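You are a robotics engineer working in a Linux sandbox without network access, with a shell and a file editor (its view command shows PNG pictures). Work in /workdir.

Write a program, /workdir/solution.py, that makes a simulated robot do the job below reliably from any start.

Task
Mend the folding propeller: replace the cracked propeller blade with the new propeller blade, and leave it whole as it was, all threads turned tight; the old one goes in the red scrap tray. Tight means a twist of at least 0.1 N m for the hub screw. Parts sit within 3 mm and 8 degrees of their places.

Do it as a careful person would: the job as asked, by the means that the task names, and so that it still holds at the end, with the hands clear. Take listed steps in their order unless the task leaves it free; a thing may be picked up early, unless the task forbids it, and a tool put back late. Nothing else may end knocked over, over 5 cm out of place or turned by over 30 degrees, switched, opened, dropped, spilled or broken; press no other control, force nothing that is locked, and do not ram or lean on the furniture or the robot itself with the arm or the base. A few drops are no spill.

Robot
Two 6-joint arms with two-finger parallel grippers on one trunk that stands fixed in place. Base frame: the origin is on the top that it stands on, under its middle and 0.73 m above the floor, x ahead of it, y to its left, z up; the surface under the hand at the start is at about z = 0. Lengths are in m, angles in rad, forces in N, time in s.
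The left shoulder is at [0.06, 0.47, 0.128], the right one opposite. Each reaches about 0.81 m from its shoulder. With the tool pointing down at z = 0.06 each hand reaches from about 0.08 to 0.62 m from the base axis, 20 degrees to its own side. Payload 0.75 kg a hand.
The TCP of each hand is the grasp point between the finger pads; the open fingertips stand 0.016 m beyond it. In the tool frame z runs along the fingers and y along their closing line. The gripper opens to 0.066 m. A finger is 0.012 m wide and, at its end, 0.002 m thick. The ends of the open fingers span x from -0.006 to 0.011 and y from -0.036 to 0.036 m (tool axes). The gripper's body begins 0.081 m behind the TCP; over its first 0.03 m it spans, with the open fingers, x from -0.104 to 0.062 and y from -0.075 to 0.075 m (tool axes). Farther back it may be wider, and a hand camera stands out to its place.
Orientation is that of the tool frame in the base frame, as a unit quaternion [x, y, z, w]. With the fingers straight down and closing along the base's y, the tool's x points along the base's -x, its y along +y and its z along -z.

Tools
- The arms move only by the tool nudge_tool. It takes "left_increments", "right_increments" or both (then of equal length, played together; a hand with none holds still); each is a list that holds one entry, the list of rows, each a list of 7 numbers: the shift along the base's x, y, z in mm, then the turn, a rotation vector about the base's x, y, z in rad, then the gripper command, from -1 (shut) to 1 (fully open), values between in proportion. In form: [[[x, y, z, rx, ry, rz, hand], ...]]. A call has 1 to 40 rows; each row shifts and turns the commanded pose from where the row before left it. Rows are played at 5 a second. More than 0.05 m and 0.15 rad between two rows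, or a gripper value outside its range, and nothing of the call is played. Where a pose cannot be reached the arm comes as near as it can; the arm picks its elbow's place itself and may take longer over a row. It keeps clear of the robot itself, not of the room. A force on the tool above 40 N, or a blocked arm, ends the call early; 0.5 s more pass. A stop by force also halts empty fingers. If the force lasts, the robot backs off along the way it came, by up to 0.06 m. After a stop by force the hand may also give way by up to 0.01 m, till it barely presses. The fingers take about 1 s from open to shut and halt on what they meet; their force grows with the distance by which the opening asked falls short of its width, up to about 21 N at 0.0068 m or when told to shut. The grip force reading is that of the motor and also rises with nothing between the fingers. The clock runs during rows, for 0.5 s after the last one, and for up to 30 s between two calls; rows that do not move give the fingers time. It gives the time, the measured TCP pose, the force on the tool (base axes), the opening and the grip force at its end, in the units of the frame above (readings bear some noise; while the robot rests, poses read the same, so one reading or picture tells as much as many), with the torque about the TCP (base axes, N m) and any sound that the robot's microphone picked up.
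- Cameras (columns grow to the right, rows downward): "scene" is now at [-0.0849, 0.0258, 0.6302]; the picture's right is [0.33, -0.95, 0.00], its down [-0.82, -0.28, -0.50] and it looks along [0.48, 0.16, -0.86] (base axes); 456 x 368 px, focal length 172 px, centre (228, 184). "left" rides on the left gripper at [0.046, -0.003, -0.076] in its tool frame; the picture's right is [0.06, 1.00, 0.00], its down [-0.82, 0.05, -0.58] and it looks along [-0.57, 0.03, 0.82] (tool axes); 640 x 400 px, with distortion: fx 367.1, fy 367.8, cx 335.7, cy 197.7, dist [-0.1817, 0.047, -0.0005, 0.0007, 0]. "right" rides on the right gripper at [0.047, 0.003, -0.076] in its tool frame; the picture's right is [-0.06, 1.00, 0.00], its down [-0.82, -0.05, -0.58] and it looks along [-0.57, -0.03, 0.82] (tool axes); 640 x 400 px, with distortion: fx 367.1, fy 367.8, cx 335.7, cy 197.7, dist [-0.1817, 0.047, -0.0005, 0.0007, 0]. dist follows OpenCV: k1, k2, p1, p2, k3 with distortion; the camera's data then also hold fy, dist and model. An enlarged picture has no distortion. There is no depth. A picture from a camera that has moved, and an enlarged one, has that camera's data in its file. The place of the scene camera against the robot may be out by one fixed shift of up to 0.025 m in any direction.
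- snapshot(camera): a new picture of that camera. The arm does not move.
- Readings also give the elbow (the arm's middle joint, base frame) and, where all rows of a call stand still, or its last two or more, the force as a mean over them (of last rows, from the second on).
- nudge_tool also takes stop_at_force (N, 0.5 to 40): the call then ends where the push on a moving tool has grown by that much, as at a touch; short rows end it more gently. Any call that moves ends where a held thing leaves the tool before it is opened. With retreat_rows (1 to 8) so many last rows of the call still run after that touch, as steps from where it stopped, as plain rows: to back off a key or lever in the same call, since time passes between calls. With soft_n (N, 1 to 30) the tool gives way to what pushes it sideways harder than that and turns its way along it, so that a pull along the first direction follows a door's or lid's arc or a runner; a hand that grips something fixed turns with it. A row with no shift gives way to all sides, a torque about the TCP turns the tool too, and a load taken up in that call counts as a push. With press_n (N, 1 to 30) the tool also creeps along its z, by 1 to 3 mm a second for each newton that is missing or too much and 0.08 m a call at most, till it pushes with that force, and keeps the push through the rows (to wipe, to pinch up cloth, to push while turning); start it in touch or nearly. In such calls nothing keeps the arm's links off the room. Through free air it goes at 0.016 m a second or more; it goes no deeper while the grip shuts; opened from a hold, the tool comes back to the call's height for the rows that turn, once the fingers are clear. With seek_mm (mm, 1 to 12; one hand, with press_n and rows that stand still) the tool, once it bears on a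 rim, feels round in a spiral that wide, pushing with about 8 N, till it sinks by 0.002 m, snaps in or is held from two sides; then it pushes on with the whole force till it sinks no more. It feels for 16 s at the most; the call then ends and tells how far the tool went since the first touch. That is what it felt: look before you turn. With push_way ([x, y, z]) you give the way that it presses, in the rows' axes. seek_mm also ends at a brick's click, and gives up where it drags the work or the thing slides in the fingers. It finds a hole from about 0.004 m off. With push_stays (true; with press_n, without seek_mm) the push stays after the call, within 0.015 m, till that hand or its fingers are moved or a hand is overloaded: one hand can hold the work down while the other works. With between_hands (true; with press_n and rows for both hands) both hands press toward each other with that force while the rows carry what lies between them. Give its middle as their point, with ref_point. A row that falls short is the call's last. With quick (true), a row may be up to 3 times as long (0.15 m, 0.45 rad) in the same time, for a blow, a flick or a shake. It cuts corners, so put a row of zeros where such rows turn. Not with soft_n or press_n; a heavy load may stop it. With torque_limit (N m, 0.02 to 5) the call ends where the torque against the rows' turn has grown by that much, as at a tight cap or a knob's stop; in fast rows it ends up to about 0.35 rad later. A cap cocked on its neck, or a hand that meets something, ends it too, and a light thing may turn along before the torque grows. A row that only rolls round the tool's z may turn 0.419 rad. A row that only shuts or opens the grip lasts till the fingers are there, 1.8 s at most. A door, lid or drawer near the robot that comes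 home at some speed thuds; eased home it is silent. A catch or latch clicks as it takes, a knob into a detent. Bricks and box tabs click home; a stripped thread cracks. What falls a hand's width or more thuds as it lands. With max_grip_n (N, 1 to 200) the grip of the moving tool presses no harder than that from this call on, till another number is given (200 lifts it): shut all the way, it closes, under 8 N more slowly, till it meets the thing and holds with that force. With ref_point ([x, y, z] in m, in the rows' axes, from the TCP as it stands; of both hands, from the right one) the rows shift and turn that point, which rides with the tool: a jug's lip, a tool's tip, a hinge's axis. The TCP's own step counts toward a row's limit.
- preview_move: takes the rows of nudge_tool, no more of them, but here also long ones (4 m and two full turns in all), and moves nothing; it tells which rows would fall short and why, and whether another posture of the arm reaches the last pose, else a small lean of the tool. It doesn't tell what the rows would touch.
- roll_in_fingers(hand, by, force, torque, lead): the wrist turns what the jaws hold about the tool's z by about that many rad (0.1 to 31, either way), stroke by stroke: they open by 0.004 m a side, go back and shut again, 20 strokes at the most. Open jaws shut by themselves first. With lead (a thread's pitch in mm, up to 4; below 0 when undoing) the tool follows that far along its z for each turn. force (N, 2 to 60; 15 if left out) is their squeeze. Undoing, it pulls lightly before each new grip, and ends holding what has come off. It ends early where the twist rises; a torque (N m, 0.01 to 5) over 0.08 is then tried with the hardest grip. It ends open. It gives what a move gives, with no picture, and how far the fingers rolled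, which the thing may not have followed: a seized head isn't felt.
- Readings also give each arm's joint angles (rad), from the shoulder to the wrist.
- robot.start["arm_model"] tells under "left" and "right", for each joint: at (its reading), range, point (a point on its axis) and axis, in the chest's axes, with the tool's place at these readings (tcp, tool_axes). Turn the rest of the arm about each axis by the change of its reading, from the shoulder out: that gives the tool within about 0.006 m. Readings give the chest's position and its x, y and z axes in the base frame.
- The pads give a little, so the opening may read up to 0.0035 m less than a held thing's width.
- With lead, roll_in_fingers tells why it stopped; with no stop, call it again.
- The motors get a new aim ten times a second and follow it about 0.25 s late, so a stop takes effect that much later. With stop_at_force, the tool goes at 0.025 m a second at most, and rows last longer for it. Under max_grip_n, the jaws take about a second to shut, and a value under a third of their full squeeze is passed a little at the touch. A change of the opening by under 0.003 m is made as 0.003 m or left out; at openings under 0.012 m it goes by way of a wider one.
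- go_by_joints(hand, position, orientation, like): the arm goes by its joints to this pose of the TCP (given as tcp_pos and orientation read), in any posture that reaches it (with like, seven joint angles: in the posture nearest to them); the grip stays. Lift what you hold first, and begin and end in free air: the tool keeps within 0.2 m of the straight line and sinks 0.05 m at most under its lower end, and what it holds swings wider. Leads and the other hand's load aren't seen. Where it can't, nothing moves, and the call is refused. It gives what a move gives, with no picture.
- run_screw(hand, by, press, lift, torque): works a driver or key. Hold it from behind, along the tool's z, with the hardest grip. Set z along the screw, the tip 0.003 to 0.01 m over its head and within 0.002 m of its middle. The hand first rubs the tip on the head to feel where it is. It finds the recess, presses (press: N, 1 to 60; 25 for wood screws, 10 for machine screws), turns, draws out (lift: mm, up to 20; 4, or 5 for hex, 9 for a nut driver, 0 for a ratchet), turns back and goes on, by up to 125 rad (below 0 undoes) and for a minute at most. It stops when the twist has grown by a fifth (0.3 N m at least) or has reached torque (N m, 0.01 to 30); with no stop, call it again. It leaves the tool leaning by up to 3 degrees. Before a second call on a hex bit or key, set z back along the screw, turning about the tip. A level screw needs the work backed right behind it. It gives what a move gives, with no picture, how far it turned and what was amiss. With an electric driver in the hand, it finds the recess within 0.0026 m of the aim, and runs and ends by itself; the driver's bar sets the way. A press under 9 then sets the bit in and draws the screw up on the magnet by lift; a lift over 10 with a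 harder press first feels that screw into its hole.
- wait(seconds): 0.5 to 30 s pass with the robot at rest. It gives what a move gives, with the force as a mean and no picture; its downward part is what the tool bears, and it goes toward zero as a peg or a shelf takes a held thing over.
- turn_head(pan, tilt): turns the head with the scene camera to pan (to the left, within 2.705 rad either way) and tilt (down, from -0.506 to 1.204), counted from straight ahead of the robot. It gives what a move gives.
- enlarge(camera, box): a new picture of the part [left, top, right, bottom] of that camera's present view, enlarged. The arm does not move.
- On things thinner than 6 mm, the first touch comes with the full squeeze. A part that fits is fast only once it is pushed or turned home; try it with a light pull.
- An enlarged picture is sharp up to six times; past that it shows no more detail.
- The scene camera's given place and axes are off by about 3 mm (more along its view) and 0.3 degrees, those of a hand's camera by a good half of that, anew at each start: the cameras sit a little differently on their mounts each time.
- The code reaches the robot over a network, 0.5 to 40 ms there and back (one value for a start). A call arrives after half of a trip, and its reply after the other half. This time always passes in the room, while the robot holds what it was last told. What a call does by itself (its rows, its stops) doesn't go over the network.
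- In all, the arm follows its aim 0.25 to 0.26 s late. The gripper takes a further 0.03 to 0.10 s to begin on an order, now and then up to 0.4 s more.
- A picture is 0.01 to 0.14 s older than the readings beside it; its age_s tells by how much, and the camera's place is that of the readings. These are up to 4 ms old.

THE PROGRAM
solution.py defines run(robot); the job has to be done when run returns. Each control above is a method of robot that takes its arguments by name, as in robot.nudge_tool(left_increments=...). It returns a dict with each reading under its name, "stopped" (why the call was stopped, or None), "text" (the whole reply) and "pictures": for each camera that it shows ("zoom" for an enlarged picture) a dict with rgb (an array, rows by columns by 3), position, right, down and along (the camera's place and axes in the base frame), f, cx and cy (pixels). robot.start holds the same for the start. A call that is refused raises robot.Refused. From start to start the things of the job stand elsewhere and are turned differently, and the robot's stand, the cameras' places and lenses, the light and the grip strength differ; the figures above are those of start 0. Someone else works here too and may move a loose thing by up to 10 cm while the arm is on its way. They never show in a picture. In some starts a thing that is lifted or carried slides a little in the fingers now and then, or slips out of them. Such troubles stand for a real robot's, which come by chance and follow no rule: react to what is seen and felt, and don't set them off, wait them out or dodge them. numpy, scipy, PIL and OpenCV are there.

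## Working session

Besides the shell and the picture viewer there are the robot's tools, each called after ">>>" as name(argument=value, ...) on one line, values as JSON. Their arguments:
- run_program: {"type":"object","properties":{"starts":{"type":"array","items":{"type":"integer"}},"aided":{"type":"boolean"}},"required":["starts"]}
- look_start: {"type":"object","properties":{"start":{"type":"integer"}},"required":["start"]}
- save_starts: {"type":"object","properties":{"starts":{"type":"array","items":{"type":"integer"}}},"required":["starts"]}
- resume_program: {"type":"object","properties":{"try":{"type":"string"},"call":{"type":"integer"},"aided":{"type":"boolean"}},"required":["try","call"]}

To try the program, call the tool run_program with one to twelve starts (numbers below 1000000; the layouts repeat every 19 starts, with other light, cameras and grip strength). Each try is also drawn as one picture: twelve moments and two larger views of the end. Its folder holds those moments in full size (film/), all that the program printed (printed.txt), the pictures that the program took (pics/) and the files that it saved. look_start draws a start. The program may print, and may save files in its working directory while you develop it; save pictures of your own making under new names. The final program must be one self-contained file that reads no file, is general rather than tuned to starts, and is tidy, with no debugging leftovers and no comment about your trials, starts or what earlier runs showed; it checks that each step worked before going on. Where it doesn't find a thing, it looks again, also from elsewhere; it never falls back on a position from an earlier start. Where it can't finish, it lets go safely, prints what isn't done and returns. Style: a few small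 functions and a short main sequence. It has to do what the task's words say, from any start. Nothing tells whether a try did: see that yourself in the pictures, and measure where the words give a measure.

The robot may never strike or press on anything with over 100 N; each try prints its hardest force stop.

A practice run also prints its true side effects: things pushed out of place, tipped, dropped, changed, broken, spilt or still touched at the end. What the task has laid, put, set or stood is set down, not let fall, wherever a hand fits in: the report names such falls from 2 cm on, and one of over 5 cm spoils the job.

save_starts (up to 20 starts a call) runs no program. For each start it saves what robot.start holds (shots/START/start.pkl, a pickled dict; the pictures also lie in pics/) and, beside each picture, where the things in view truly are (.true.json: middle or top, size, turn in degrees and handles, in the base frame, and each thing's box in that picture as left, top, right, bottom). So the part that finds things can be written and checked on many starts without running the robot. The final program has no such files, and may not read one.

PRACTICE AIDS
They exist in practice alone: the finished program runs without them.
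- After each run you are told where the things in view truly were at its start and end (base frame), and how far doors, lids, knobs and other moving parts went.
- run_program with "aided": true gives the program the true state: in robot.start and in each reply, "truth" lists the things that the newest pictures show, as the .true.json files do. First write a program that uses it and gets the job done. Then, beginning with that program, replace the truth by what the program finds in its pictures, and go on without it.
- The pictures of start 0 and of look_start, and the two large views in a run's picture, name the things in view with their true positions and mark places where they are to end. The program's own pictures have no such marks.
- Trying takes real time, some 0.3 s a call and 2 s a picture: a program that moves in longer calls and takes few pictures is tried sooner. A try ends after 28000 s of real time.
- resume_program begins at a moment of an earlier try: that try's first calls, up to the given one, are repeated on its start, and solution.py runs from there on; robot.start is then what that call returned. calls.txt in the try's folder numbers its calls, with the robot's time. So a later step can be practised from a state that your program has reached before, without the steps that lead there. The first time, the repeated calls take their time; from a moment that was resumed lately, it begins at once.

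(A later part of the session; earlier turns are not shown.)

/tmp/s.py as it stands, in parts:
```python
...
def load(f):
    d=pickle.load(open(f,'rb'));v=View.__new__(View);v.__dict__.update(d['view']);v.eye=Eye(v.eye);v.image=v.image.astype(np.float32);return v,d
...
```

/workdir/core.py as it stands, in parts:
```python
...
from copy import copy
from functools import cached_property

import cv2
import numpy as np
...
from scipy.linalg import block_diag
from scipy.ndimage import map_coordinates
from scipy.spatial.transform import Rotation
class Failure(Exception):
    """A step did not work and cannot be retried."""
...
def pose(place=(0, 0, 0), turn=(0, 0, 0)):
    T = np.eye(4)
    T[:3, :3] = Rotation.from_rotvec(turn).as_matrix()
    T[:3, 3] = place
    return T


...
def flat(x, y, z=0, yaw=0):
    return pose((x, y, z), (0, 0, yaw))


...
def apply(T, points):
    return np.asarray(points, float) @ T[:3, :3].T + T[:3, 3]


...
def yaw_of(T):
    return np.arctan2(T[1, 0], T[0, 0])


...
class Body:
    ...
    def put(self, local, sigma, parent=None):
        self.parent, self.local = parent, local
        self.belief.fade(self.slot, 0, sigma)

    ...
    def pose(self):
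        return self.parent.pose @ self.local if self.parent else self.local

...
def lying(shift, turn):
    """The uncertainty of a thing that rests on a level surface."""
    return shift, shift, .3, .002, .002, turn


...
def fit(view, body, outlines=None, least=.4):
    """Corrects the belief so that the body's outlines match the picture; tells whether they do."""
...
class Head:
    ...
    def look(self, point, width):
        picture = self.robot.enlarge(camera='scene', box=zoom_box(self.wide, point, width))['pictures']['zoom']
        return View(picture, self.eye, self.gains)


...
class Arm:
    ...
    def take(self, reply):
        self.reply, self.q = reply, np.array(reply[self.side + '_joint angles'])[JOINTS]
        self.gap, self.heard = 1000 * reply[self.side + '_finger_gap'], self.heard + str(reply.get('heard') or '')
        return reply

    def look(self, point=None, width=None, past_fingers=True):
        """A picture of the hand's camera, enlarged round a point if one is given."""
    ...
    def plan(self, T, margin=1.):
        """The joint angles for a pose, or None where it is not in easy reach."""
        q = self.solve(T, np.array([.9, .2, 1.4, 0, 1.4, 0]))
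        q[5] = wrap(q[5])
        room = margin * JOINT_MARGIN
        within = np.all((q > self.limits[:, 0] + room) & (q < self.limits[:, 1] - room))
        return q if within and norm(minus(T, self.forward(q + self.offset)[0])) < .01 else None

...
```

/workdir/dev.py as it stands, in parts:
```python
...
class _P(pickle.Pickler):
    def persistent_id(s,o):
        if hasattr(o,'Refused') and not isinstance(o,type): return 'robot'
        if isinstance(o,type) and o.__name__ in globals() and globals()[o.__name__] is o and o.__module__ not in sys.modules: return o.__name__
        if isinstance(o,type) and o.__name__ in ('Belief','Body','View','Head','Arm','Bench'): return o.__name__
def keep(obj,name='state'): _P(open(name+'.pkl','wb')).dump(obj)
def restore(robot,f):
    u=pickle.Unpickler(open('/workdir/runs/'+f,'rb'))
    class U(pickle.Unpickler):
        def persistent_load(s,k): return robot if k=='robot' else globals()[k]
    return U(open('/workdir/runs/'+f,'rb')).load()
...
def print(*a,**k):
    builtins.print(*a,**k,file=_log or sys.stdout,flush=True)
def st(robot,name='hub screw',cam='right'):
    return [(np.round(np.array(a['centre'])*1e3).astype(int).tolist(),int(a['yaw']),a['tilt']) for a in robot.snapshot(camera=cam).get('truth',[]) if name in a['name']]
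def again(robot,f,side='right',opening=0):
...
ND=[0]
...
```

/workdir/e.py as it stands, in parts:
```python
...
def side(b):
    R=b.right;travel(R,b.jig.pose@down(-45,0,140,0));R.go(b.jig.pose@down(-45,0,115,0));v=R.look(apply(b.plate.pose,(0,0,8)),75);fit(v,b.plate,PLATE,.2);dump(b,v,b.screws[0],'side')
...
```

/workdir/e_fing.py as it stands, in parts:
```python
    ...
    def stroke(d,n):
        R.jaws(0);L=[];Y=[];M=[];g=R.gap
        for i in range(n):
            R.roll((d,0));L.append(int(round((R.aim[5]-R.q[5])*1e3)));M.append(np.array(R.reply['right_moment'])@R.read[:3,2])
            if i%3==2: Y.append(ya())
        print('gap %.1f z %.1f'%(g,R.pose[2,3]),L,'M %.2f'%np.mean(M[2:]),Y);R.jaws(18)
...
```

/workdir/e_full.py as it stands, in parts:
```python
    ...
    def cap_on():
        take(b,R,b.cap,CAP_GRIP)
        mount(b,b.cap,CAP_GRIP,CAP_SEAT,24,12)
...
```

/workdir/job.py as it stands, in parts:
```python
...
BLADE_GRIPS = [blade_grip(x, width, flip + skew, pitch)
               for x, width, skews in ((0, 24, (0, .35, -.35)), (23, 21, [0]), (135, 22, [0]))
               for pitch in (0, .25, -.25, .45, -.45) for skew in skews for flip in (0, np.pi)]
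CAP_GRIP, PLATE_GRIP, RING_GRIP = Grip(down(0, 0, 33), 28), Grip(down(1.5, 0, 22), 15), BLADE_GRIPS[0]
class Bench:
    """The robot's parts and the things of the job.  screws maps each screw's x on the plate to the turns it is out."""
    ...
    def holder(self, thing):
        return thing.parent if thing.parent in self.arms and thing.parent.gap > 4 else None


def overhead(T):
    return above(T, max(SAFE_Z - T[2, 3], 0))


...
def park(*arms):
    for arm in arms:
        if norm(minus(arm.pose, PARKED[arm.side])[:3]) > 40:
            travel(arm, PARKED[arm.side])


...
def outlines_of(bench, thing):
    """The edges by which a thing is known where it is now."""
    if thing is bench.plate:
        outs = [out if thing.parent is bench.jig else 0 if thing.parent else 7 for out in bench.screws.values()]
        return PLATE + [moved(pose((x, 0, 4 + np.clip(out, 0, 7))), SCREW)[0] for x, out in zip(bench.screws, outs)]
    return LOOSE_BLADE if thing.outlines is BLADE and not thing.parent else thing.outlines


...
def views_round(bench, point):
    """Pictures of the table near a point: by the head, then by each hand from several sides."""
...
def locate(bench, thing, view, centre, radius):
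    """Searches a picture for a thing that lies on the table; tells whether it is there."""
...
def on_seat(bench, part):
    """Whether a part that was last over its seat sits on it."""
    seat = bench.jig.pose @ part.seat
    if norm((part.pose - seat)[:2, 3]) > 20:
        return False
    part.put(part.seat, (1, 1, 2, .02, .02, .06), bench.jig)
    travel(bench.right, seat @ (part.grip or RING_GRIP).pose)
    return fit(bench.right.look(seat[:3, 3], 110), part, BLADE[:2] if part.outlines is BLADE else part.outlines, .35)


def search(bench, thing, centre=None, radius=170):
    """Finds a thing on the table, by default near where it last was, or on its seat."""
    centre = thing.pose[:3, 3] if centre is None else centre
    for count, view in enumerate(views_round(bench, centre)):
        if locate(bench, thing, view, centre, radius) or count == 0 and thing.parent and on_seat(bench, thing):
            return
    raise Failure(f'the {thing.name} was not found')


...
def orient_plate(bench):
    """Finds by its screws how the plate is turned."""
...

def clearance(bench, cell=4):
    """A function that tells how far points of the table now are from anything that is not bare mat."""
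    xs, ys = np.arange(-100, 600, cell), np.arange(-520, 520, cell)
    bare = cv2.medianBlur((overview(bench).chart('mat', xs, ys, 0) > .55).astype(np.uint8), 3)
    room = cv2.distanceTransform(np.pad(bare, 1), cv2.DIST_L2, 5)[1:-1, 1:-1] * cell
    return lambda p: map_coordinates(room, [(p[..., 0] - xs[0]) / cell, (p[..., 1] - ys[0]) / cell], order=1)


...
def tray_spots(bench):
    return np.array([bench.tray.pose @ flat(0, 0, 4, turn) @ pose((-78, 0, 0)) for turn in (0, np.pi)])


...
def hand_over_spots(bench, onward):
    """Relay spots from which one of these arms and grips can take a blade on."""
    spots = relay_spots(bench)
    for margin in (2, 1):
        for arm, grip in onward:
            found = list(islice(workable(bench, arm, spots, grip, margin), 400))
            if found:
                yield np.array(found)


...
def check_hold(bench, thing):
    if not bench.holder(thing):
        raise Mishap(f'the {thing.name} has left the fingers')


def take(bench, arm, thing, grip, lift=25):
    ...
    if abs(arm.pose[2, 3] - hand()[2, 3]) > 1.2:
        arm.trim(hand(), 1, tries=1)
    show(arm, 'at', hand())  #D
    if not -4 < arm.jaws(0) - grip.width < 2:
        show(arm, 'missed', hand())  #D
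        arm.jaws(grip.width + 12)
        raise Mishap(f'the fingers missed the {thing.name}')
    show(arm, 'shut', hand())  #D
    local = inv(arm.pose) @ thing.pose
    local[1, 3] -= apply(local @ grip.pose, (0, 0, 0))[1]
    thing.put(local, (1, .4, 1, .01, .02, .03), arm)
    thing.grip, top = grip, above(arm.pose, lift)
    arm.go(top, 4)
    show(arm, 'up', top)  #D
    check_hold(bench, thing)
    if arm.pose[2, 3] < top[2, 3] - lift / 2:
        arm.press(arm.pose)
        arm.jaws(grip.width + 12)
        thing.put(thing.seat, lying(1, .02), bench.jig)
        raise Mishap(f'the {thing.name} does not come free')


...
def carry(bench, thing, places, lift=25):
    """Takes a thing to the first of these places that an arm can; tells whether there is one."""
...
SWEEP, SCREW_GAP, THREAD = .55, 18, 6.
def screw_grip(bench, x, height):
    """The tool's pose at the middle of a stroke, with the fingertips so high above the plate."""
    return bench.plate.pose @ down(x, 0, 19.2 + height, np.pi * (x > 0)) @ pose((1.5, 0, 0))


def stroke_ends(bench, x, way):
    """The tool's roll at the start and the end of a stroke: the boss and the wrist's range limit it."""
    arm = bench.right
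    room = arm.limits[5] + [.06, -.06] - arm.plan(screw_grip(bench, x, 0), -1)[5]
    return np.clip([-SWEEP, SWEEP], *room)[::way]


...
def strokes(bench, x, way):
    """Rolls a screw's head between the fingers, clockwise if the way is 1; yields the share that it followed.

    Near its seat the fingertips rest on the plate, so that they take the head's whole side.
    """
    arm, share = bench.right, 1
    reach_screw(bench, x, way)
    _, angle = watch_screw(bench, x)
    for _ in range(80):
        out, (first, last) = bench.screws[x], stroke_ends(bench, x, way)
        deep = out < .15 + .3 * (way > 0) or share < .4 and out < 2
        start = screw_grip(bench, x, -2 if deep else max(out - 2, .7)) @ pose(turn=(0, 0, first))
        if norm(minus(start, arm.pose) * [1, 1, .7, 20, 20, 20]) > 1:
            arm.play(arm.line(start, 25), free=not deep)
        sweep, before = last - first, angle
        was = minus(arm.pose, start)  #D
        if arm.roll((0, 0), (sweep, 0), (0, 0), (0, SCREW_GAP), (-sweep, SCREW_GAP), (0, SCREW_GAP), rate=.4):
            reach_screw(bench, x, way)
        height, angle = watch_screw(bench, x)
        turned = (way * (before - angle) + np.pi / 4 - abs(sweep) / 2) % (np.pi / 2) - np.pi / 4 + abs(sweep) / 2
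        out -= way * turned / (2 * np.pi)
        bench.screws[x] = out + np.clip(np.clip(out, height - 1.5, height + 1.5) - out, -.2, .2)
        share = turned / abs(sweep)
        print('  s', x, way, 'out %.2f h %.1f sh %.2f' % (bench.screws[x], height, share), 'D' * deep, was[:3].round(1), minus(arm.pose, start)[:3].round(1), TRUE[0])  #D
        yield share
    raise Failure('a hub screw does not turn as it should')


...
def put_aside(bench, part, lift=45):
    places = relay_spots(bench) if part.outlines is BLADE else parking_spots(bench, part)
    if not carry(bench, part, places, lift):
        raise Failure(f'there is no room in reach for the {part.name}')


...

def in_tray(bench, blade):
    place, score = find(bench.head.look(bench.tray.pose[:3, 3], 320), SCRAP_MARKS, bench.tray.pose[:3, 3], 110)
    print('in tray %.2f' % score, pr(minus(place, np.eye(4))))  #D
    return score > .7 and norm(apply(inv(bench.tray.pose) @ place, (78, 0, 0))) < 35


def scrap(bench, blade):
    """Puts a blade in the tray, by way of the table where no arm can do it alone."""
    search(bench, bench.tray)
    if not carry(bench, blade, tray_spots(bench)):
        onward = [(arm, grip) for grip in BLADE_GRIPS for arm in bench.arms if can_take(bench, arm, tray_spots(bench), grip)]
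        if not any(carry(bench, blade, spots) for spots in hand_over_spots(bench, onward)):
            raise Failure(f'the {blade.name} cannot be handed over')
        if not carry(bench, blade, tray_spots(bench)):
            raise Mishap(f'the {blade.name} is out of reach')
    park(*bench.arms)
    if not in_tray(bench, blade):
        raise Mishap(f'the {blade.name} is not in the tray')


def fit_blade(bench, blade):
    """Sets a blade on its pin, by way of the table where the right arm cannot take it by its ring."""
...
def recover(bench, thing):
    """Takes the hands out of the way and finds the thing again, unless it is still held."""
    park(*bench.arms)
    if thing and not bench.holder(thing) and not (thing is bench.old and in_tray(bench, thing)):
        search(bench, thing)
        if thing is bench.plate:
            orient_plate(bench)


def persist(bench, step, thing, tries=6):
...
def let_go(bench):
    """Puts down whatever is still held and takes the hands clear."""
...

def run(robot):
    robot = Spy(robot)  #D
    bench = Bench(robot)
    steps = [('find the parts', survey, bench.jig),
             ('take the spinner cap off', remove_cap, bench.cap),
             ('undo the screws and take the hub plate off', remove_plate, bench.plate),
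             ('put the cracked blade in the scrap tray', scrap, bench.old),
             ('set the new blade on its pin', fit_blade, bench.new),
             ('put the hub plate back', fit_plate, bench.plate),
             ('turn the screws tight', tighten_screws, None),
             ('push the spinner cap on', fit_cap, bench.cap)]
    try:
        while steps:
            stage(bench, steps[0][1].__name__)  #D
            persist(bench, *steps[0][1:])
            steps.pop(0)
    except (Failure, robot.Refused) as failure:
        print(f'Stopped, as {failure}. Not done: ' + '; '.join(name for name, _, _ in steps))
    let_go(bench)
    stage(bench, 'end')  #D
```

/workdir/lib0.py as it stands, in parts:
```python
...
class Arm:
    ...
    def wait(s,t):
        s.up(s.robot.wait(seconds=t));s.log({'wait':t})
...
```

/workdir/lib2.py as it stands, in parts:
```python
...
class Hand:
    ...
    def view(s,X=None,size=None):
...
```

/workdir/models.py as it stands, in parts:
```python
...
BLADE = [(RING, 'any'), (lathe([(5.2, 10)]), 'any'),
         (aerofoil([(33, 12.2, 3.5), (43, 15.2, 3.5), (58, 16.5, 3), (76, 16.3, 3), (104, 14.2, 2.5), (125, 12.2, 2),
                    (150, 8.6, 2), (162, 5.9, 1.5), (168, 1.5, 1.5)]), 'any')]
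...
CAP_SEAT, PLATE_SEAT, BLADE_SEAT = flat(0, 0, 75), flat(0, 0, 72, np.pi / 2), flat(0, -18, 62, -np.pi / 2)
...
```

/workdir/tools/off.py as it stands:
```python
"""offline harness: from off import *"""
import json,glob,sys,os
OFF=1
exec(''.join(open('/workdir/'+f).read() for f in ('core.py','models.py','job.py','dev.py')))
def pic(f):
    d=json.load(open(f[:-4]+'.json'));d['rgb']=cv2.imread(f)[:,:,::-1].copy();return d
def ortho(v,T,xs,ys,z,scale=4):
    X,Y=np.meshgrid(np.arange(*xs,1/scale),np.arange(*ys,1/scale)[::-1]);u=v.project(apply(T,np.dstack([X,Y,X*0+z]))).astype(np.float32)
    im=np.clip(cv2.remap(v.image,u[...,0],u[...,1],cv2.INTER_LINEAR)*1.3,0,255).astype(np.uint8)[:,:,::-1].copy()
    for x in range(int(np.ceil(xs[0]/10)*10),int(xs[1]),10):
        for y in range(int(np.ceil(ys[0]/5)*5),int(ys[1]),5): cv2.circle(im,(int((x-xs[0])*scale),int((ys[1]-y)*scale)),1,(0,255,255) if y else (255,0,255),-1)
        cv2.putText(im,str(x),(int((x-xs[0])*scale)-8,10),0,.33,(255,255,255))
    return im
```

```bash
cd /workdir && python - <<'EOF'
c=open('core.py').read()
c=c.replace("from functools import cached_property\n","from functools import cached_property\nfrom itertools import islice\n").replace("import map_coordinates","import map_coordinates, maximum_filter1d")
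open('core.py','w').write(c)
j=open('job.py').read()
def rep(a,b):
    global j
    assert j.count(a)==1,(j.count(a),a)
    j=j.replace(a,b)
rep("""    search(bench, bench.tray)
    if not carry(bench, blade, tray_spots(bench)):
        onward""","""    search(bench, bench.tray)
    if not in_tray(bench) and not carry(bench, blade, tray_spots(bench)):
        onward""")
rep("def in_tray(bench, blade):","def in_tray(bench):")
rep("    if not in_tray(bench, blade):","    if not in_tray(bench):")
rep("in_tray(bench, thing))","in_tray(bench))")
rep("spots, grip, margin), 400))","spots, grip, margin), 150))")
rep("""    local = inv(arm.pose) @ thing.pose
""","""    home, local = (thing.local, lying(1, .02), thing.parent), inv(arm.pose) @ thing.pose
""")
rep("        thing.put(thing.seat, lying(1, .02), bench.jig)\n","        thing.put(*home)\n")
rep("for _ in range(80)","for _ in range(100)")
rep("""    return fit(bench.right.look(seat[:3, 3], 110), part, BLADE[:2] if part.outlines is BLADE else part.outlines, .35)
""","""    return fit(bench.right.look(*(() if part.outlines is BLADE else (seat[:3, 3], 110))), part, least=.4)
""")
rep("""    for count, view in enumerate(views_round(bench, centre)):
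        if locate(bench, thing, view, centre, radius) or count == 0 and thing.parent and on_seat(bench, thing):
            return
    raise Failure(f'the {thing.name} was not found')
""","""    if thing.parent and on_seat(bench, thing):
        return
    if not any(locate(bench, thing, view, centre, radius) for view in views_round(bench, centre)):
        raise Failure(f'the {thing.name} was not found')
""")
rep('"""Finds a thing on the table, by default near where it last was, or on its seat."""','"""Finds a thing on its seat or on the table, by default near where it last was."""')
# lost things keep the place where they left the hand
rep("""    \"\"\"Takes the hands out of the way and finds the thing again, unless it is still held.\"\"\"
    park(*bench.arms)
""","""    \"\"\"Takes the hands out of the way and finds the thing again, unless it is still held.\"\"\"
    if thing and thing.parent in bench.arms and not bench.holder(thing):
        thing.put(inv(bench.jig.pose) @ thing.pose, np.zeros(6), bench.jig)
    park(*bench.arms)
""")
i=j.index("def run(robot):")
j=j[:i]+'''STEPS = [('find the parts', survey, 'jig'),
         ('take the spinner cap off', remove_cap, 'cap'),
         ('undo the screws and take the hub plate off', remove_plate, 'plate'),
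         ('put the cracked blade in the scrap tray', scrap, 'old'),
         ('set the new blade on its pin', fit_blade, 'new'),
         ('put the hub plate back', fit_plate, 'plate'),
         ('turn the screws tight', tighten_screws, 'plate'),
         ('push the spinner cap on', fit_cap, 'cap')]


def run(robot):
    robot = Spy(robot)  #D
    bench, todo = Bench(robot), list(STEPS)
    try:
        while todo:
            _, step, part = todo[0]
            stage(bench, step.__name__)  #D
            persist(bench, step, getattr(bench, part))
            todo.pop(0)
    except (Failure, robot.Refused) as failure:
        print(f'Stopped, as {failure}. Not done: ' + '; '.join(name for name, _, _ in todo))
    let_go(bench)
    stage(bench, 'end')  #D
'''
rep("if thing and thing.parent in","if thing.parent in")
rep("if thing and not bench.holder","if not bench.holder")
rep("""        if thing is bench.plate:
            orient_plate(bench)
""","""        if thing is bench.plate and min(bench.screws.values()) > THREAD - .1:
            orient_plate(bench)
""")
open('job.py','w').write(j)
d=open('dev.py').read()
d=d[:d.index("def st(robot")]+'''
TR=[[]];TRUE=[''];RB=[None];ND=[0]
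class Spy:
    def __init__(s,r): s.r=r;s.Refused=r.Refused;s.start=r.start;RB[0]=s
    def __getattr__(s,k):
        f=getattr(s.r,k)
        def g(**a):
            r=f(**a)
            if k in('snapshot','enlarge'): TR[0]=r.get('truth',[])
            return r
        return g
def st(name='hub screw',snap=False,cam='right'):
    if snap and 'truth' in RB[0].start: RB[0].snapshot(camera=cam)
    return [(*np.round(np.array(a['centre'])*1e3).astype(int).tolist(),int(a['yaw']),a['tilt']) for a in TR[0] if name in a['name'] and 'centre' in a and not any(w in a['name'] for w in('lens','gimbal','block','driver'))]
def report(b):
    if 'truth' in RB[0].start:
        st(snap=True,cam='scene');print('  TRUTH',*[(n,st(n)) for n in('cracked','blade','hub plate','hub screw','spinner','red scrap')])
def stage(b,name):
    print('=====',name,b.robot.wait(seconds=.5)['time_s']);keep(b,name);report(b)
def again(robot,f,side='right',opening=None):
    b=restore(robot,f)
    for a in b.arms:
        a.take(robot.start);a.lost=True;a.aim=a.q+a.sag
    if opening is not None: getattr(b,side).opening=opening
    return b
class Eye:
    def __init__(s,T): s.pose=T
def dump(b,view,x,best,wave):
    p=apply(b.plate.pose,(x,0,0));t=[a for a in st() if abs(a[1]-p[1])<15]
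    TRUE[0]='T z%d %d e%.0f'%(t[0][2]-73,t[0][3],(np.degrees(np.angle(wave)/4)-t[0][3]+45)%90-45) if t else ''
    TRUE[0]+=' y%.1f w%.2f'%(best[1],abs(wave)/120)
    ND[0]+=1
    if ND[0]%6==1:
        v=dict(view.__dict__);v['eye']=view.eye.pose;v.pop('channels',0);v.pop('colours',0);v['image']=np.clip(v['image'],0,255).astype(np.uint8)
        pickle.dump(dict(view=v,plate=b.plate.pose,x=x,truth=t,best=best),open('d%03d.pkl'%ND[0],'wb'))
def resume(robot,folder,name):
    robot=Spy(robot);b=restore(robot,folder+'/'+name+'.pkl');relink(b);todo=STEPS[[s[1].__name__ for s in STEPS].index(name):]
    for _,step,part in todo:
        stage(b,step.__name__);persist(b,step,getattr(b,part))
    let_go(b);stage(b,'end')
def relink(b):
    b.new.outlines=b.old.outlines=BLADE;b.cap.grip=CAP_GRIP;b.plate.grip=PLATE_GRIP
    for t in (b.new,b.old):
        if t.grip: t.grip=[g for g in BLADE_GRIPS if np.allclose(g.pose,t.grip.pose)][0]
'''
d=d.replace("('Belief','Body','View','Head','Arm','Bench')","('Belief','Body','View','Head','Arm','Bench','Grip')")
d=d.replace("    builtins.print(*a,**k,file=_log or sys.stdout,flush=True)\n","    builtins.print(*a,**k,file=_log or sys.stdout,flush=True)\n    if _log and str(a[0]).startswith(('Trying','Stopped','The hands')): builtins.print(*a)\n")
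open('dev.py','w').write(d)
open('e.py','w').write('')
EOF
cat > fin <<'EOF'
#!/bin/bash
cd /workdir; cat core.py models.py job.py | grep -v '  #D$' > solution.py
EOF
chmod +x fin; grep -h "fit.*cracked" runs/070_*/log.txt | cut -c1-50 | head -12; grep -h "fit.*plate" runs/070_start10/log.txt | cut -c1-50 | head -12
cat > tools/plan.py <<'EOF'
from off import *
import time,itertools
L=pickle.load(open('/workdir/layouts.pkl','rb'))
b=restore(None,'080_start10/cap_on.pkl');b.plate.seat,b.cap.seat,b.old.seat,b.new.seat=PLATE_SEAT,CAP_SEAT,BLADE_SEAT,BLADE_SEAT
b.new.grip=b.old.grip=None;relink(b);b.screws={-18:0,18:0}
for a in (b.left,b.right): a.error[:]=0
def seg(p,c,yaw,l,w):
    d=p[...,:2]-np.array(c);c_,s_=np.cos(yaw),np.sin(yaw);u=d[...,0]*c_+d[...,1]*s_;v=-d[...,0]*s_+d[...,1]*c_
    return np.hypot(np.maximum(abs(u)-l/2,0),np.maximum(abs(v)-w/2,0))
G=globals();P=print;out=[];G['print']=lambda *a:None
def tk(b,arm,t,g,lift=0): out.append('%s#%s'%(arm.side[0],[k for k,x in enumerate(BLADE_GRIPS) if x is g] or ''))
def sd(b,t,p): t.parent,t.local=None,p;out.append('(%d %d %d)'%(*p[:2,3],np.degrees(yaw_of(p))))
G.update(take=tk,set_down=sd,search=lambda *a:0,park=lambda *a:0,mount=lambda *a:0,in_tray=lambda b:b.old.pose[2,3]==4)
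for s,l in enumerate(L):
    t0=time.time();hub=np.array(l.get('hub',(.255,-.05)))*1e3;f=lambda n:(np.array(l[n][:2])*1e3,np.radians(l[n][2]))
    b.jig.local=flat(*hub);b.tray.parent=None;b.tray.local=flat(*f('tray')[0],0,f('tray')[1]);out.clear()
    b.new.parent=None;b.new.local=flat(*f('new')[0],0,f('new')[1])@pose((-78,0,0))
    for t in (b.old,b.cap,b.plate): t.parent,t.local=b.jig,t.seat
    G['clearance']=lambda b:(lambda p:np.min([seg(p,hub,0,64,372),seg(p,*f('drv'),204,34),seg(p,*f('tray'),230,75),seg(p,(0,0),0,80,80),seg(p,*f('new'),180,33)],0))
    sw=[(int(np.degrees(np.ptp(stroke_ends(b,x,1)))),b.right.plan(overhead(screw_grip(b,x,0)),.3) is not None) for x in b.screws]
    put_aside(b,b.cap);put_aside(b,b.plate);scrap(b,b.old);out.append('|');fit_blade(b,b.new)
    P(s,hub,sw,*out,'%.1fs'%(time.time()-t0))
EOF
cd tools && python plan.py
```

```text
  fit28 cracked blade True 63 135 rel [-1.6 -0.8  
  fit29 cracked blade True 74 142 rel [-0.  -0.   
  fit30 cracked blade True 105 175 rel [-0.4 -0.  
  fit31 cracked blade True 95 157 rel [-0.1  0.5  
  fit32 cracked blade True 87 155 rel [-0.  0.  0.
  fit34 cracked blade True 92 115 rel [-2.   0.6 -
  fit35 cracked blade True 96 142 rel [ 0.4  0.3  
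  fit36 cracked blade True 103 176 rel [ 0.3  0.5 
  fit37 cracked blade True 94 149 rel [-0.1  0.8  
  fit38 cracked blade True 95 155 rel [ 0.  -0.   
  fit28 cracked blade True 72 134 rel [-0.9 -0.7  
  fit29 cracked blade True 75 145 rel [ 0.3  0.1  
  fit16 hub plate True 202 257 rel [-1.1 -0.2  0.3
  fit17 hub plate True 173 234 rel [-0.5 -0.4 -0. 
  fit19 hub plate True 156 259 rel [ 0.3 -0.4  0.3
  fit20 hub plate True 144 238 rel [ 0.3 -0.2  0.1
  fit22 hub plate True 164 254 rel [-0.  -0.4  0.1
  fit23 hub plate True 155 238 rel [ 0.3  0.   0.3
  fit24 hub plate True 99 137 rel [ 0.1  1.   0.6 
  fit25 hub plate True 116 150 rel [-0.1  0.1  0.1
  fit26 hub plate True 198 302 rel [-0.5  0.   0. 
  fit27 hub plate True 183 227 rel [-0.3 -2.1 -0.8Traceback (most recent call last):
  File "/workdir/tools/plan.py", line 21, in <module>
    put_aside(b,b.cap);put_aside(b,b.plate);scrap(b,b.old);out.append('|');fit_blade(b,b.new)
    ~~~~~~~~~^^^^^^^^^
  File "<string>", line 1179, in put_aside
  File "<string>", line 891, in parking_spots
  File "<string>", line 862, in clearance
  File "<string>", line 756, in overview
  File "<string>", line 717, in park
  File "<string>", line 710, in travel
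  File "<string>", line 703, in rise
  File "<string>", line 553, in go
  File "<string>", line 536, in play
  File "<string>", line 498, in send
AttributeError: 'NoneType' object has no attribute 'nudge_tool'
```

```bash
cd /workdir/tools && sed -i 's/^G=globals();/import off;G=off.__dict__;/' plan.py && python plan.py
```

```text
0 [305.   0.] [(63, True), (49, True)] r# (440 -470 0) r# (370 -250 89) l#[0] (420 298 -89) | r#[46] (220 -8 -89) r#[0] 1.6s
1 [355. -50.] [(63, True), (56, True)] r# (440 -470 0) r# (400 -300 89) r#[0] (236 4 -75) l#[0] (470 248 -89) | l#[0] (236 4 -75) r#[0] 3.3s
2 [355. -50.] [(63, True), (56, True)] r# (440 -470 0) r# (430 -370 89) r#[0] (236 4 -135) l#[0] (470 248 -89) | l#[0] (236 4 -135) r#[0] 3.3s
3 [255. -50.] [(63, True), (47, True)] r# (440 -470 0) r# (370 -250 89) r#[0] (348 -49 90) | l#[0] (188 16 150) r#[0] 1.5s
4 [ 355. -150.] [(63, True), (63, True)] r# (440 -470 0) r# (440 -370 89) r#[0] (236 4 59) l#[0] (470 148 -89) | r#[20] (244 -20 89) r#[0] 3.1s
5 [305. -50.] [(63, True), (52, True)] r# (440 -470 0) r# (400 -300 89) r#[0] (220 4 -89) l#[0] (420 248 -89) | l#[42] (220 4 89) r#[0] 3.0s
6 [305. -50.] [(63, True), (52, True)] r# (440 -470 0) r# (400 -300 89) r#[0] (220 4 -150) l#[0] (420 248 -89) | l#[0] (220 4 -150) r#[0] 3.0s
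7 [355. -50.] [(63, True), (56, True)] r# (440 -470 0) r# (400 -300 89) r#[0] (236 -8 -135) l#[0] (470 248 -89) | l#[0] (236 -8 -135) r#[0] 3.3s
8 [355. -50.] [(63, True), (56, True)] r# (440 -470 0) r# (400 -300 89) r#[0] (212 -32 -165) l#[0] (470 248 -89) | l#[8] (260 -56 165) r#[0] 4.3s
9 [255. -50.] [(63, True), (47, True)] r# (440 -470 0) r# (370 -250 89) r#[0] (332 4 0) l#[0] (370 248 -89) | l#[15] (332 4 0) r#[0] 1.8s
10 [ 305. -100.] [(63, True), (55, True)] r# (440 -470 0) r# (400 -300 89) r#[0] (220 4 -89) l#[0] (420 198 -89) | l#[0] (220 4 -89) r#[0] 3.3s
11 [355. -50.] [(63, True), (56, True)] r# (440 -470 0) r# (400 -300 89) r#[0] (236 16 -165) l#[0] (470 248 -89) | l#[6] (244 16 -165) r#[0] 3.7s
12 [305. -50.] [(63, True), (52, True)] r# (440 -470 0) r# (400 -300 89) r#[0] (220 4 -89) l#[0] (420 248 -89) | l#[0] (220 4 -89) r#[0] 3.2s
13 [ 355. -100.] [(63, True), (60, True)] r# (440 -470 0) r# (420 -350 89) r#[0] (236 4 -75) l#[0] (470 198 -89) | l#[0] (236 4 -75) r#[0] 3.3s
14 [ 355. -100.] [(63, True), (60, True)] r# (440 -470 0) r# (420 -350 89) r#[0] (236 4 -89) l#[0] (470 198 -89) | l#[18] (276 4 -135) r#[0] 3.0s
15 [ 305. -100.] [(63, True), (55, True)] r# (440 -470 0) r# (400 -300 89) r#[0] (220 4 89) l#[0] (420 198 -89) | l#[23] (204 40 -89) r#[0] 3.0s
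16 [355. -50.] [(63, True), (56, True)] r# (440 -470 0) r# (400 -300 89) r#[0] (220 -56 -150) l#[0] (424 128 -89) | r#[0] 2.3s
17 [ 305. -100.] [(63, True), (55, True)] r# (440 -470 0) r# (400 -300 89) r#[0] (220 4 -135) l#[0] (420 198 -89) | l#[7] (204 4 89) r#[0] 3.1s
18 [ 305. -100.] [(63, True), (55, True)] r# (440 -470 0) r# (400 -300 89) r#[0] (220 4 135) l#[0] (420 198 -89) | l#[0] (220 4 135) r#[0] 3.3s
```

```bash
cd /workdir && ./mk && (python -m pyflakes solution.py 2>&1 | head); python - <<'EOF'
import ast,builtins
src=open('/workdir/solution.py').read();t=ast.parse(src)
names={n.id for n in ast.walk(t) if isinstance(n,ast.Name) and isinstance(n.ctx,ast.Load)}
defs={n.id for n in ast.walk(t) if isinstance(n,ast.Name) and isinstance(n.ctx,ast.Store)}|{n.name for n in ast.walk(t) if isinstance(n,(ast.FunctionDef,ast.ClassDef))}|{n.arg for n in ast.walk(t) if isinstance(n,ast.arg)}|{(a.asname or a.name) for n in ast.walk(t) if isinstance(n,(ast.Import,ast.ImportFrom)) for a in n.names}|{n.name for n in ast.walk(t) if isinstance(n,ast.ExceptHandler)}
print(names-defs-set(dir(builtins)))
EOF
df -h /workdir | tail -1; free -g | head -2
```

```text
python3.13: No module named pyflakes
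set()
/dev/vda        252G  3.0G   79G   4% /
               total        used        free      shared  buff/cache   available
Mem:               3           0           3           0           0           3
```

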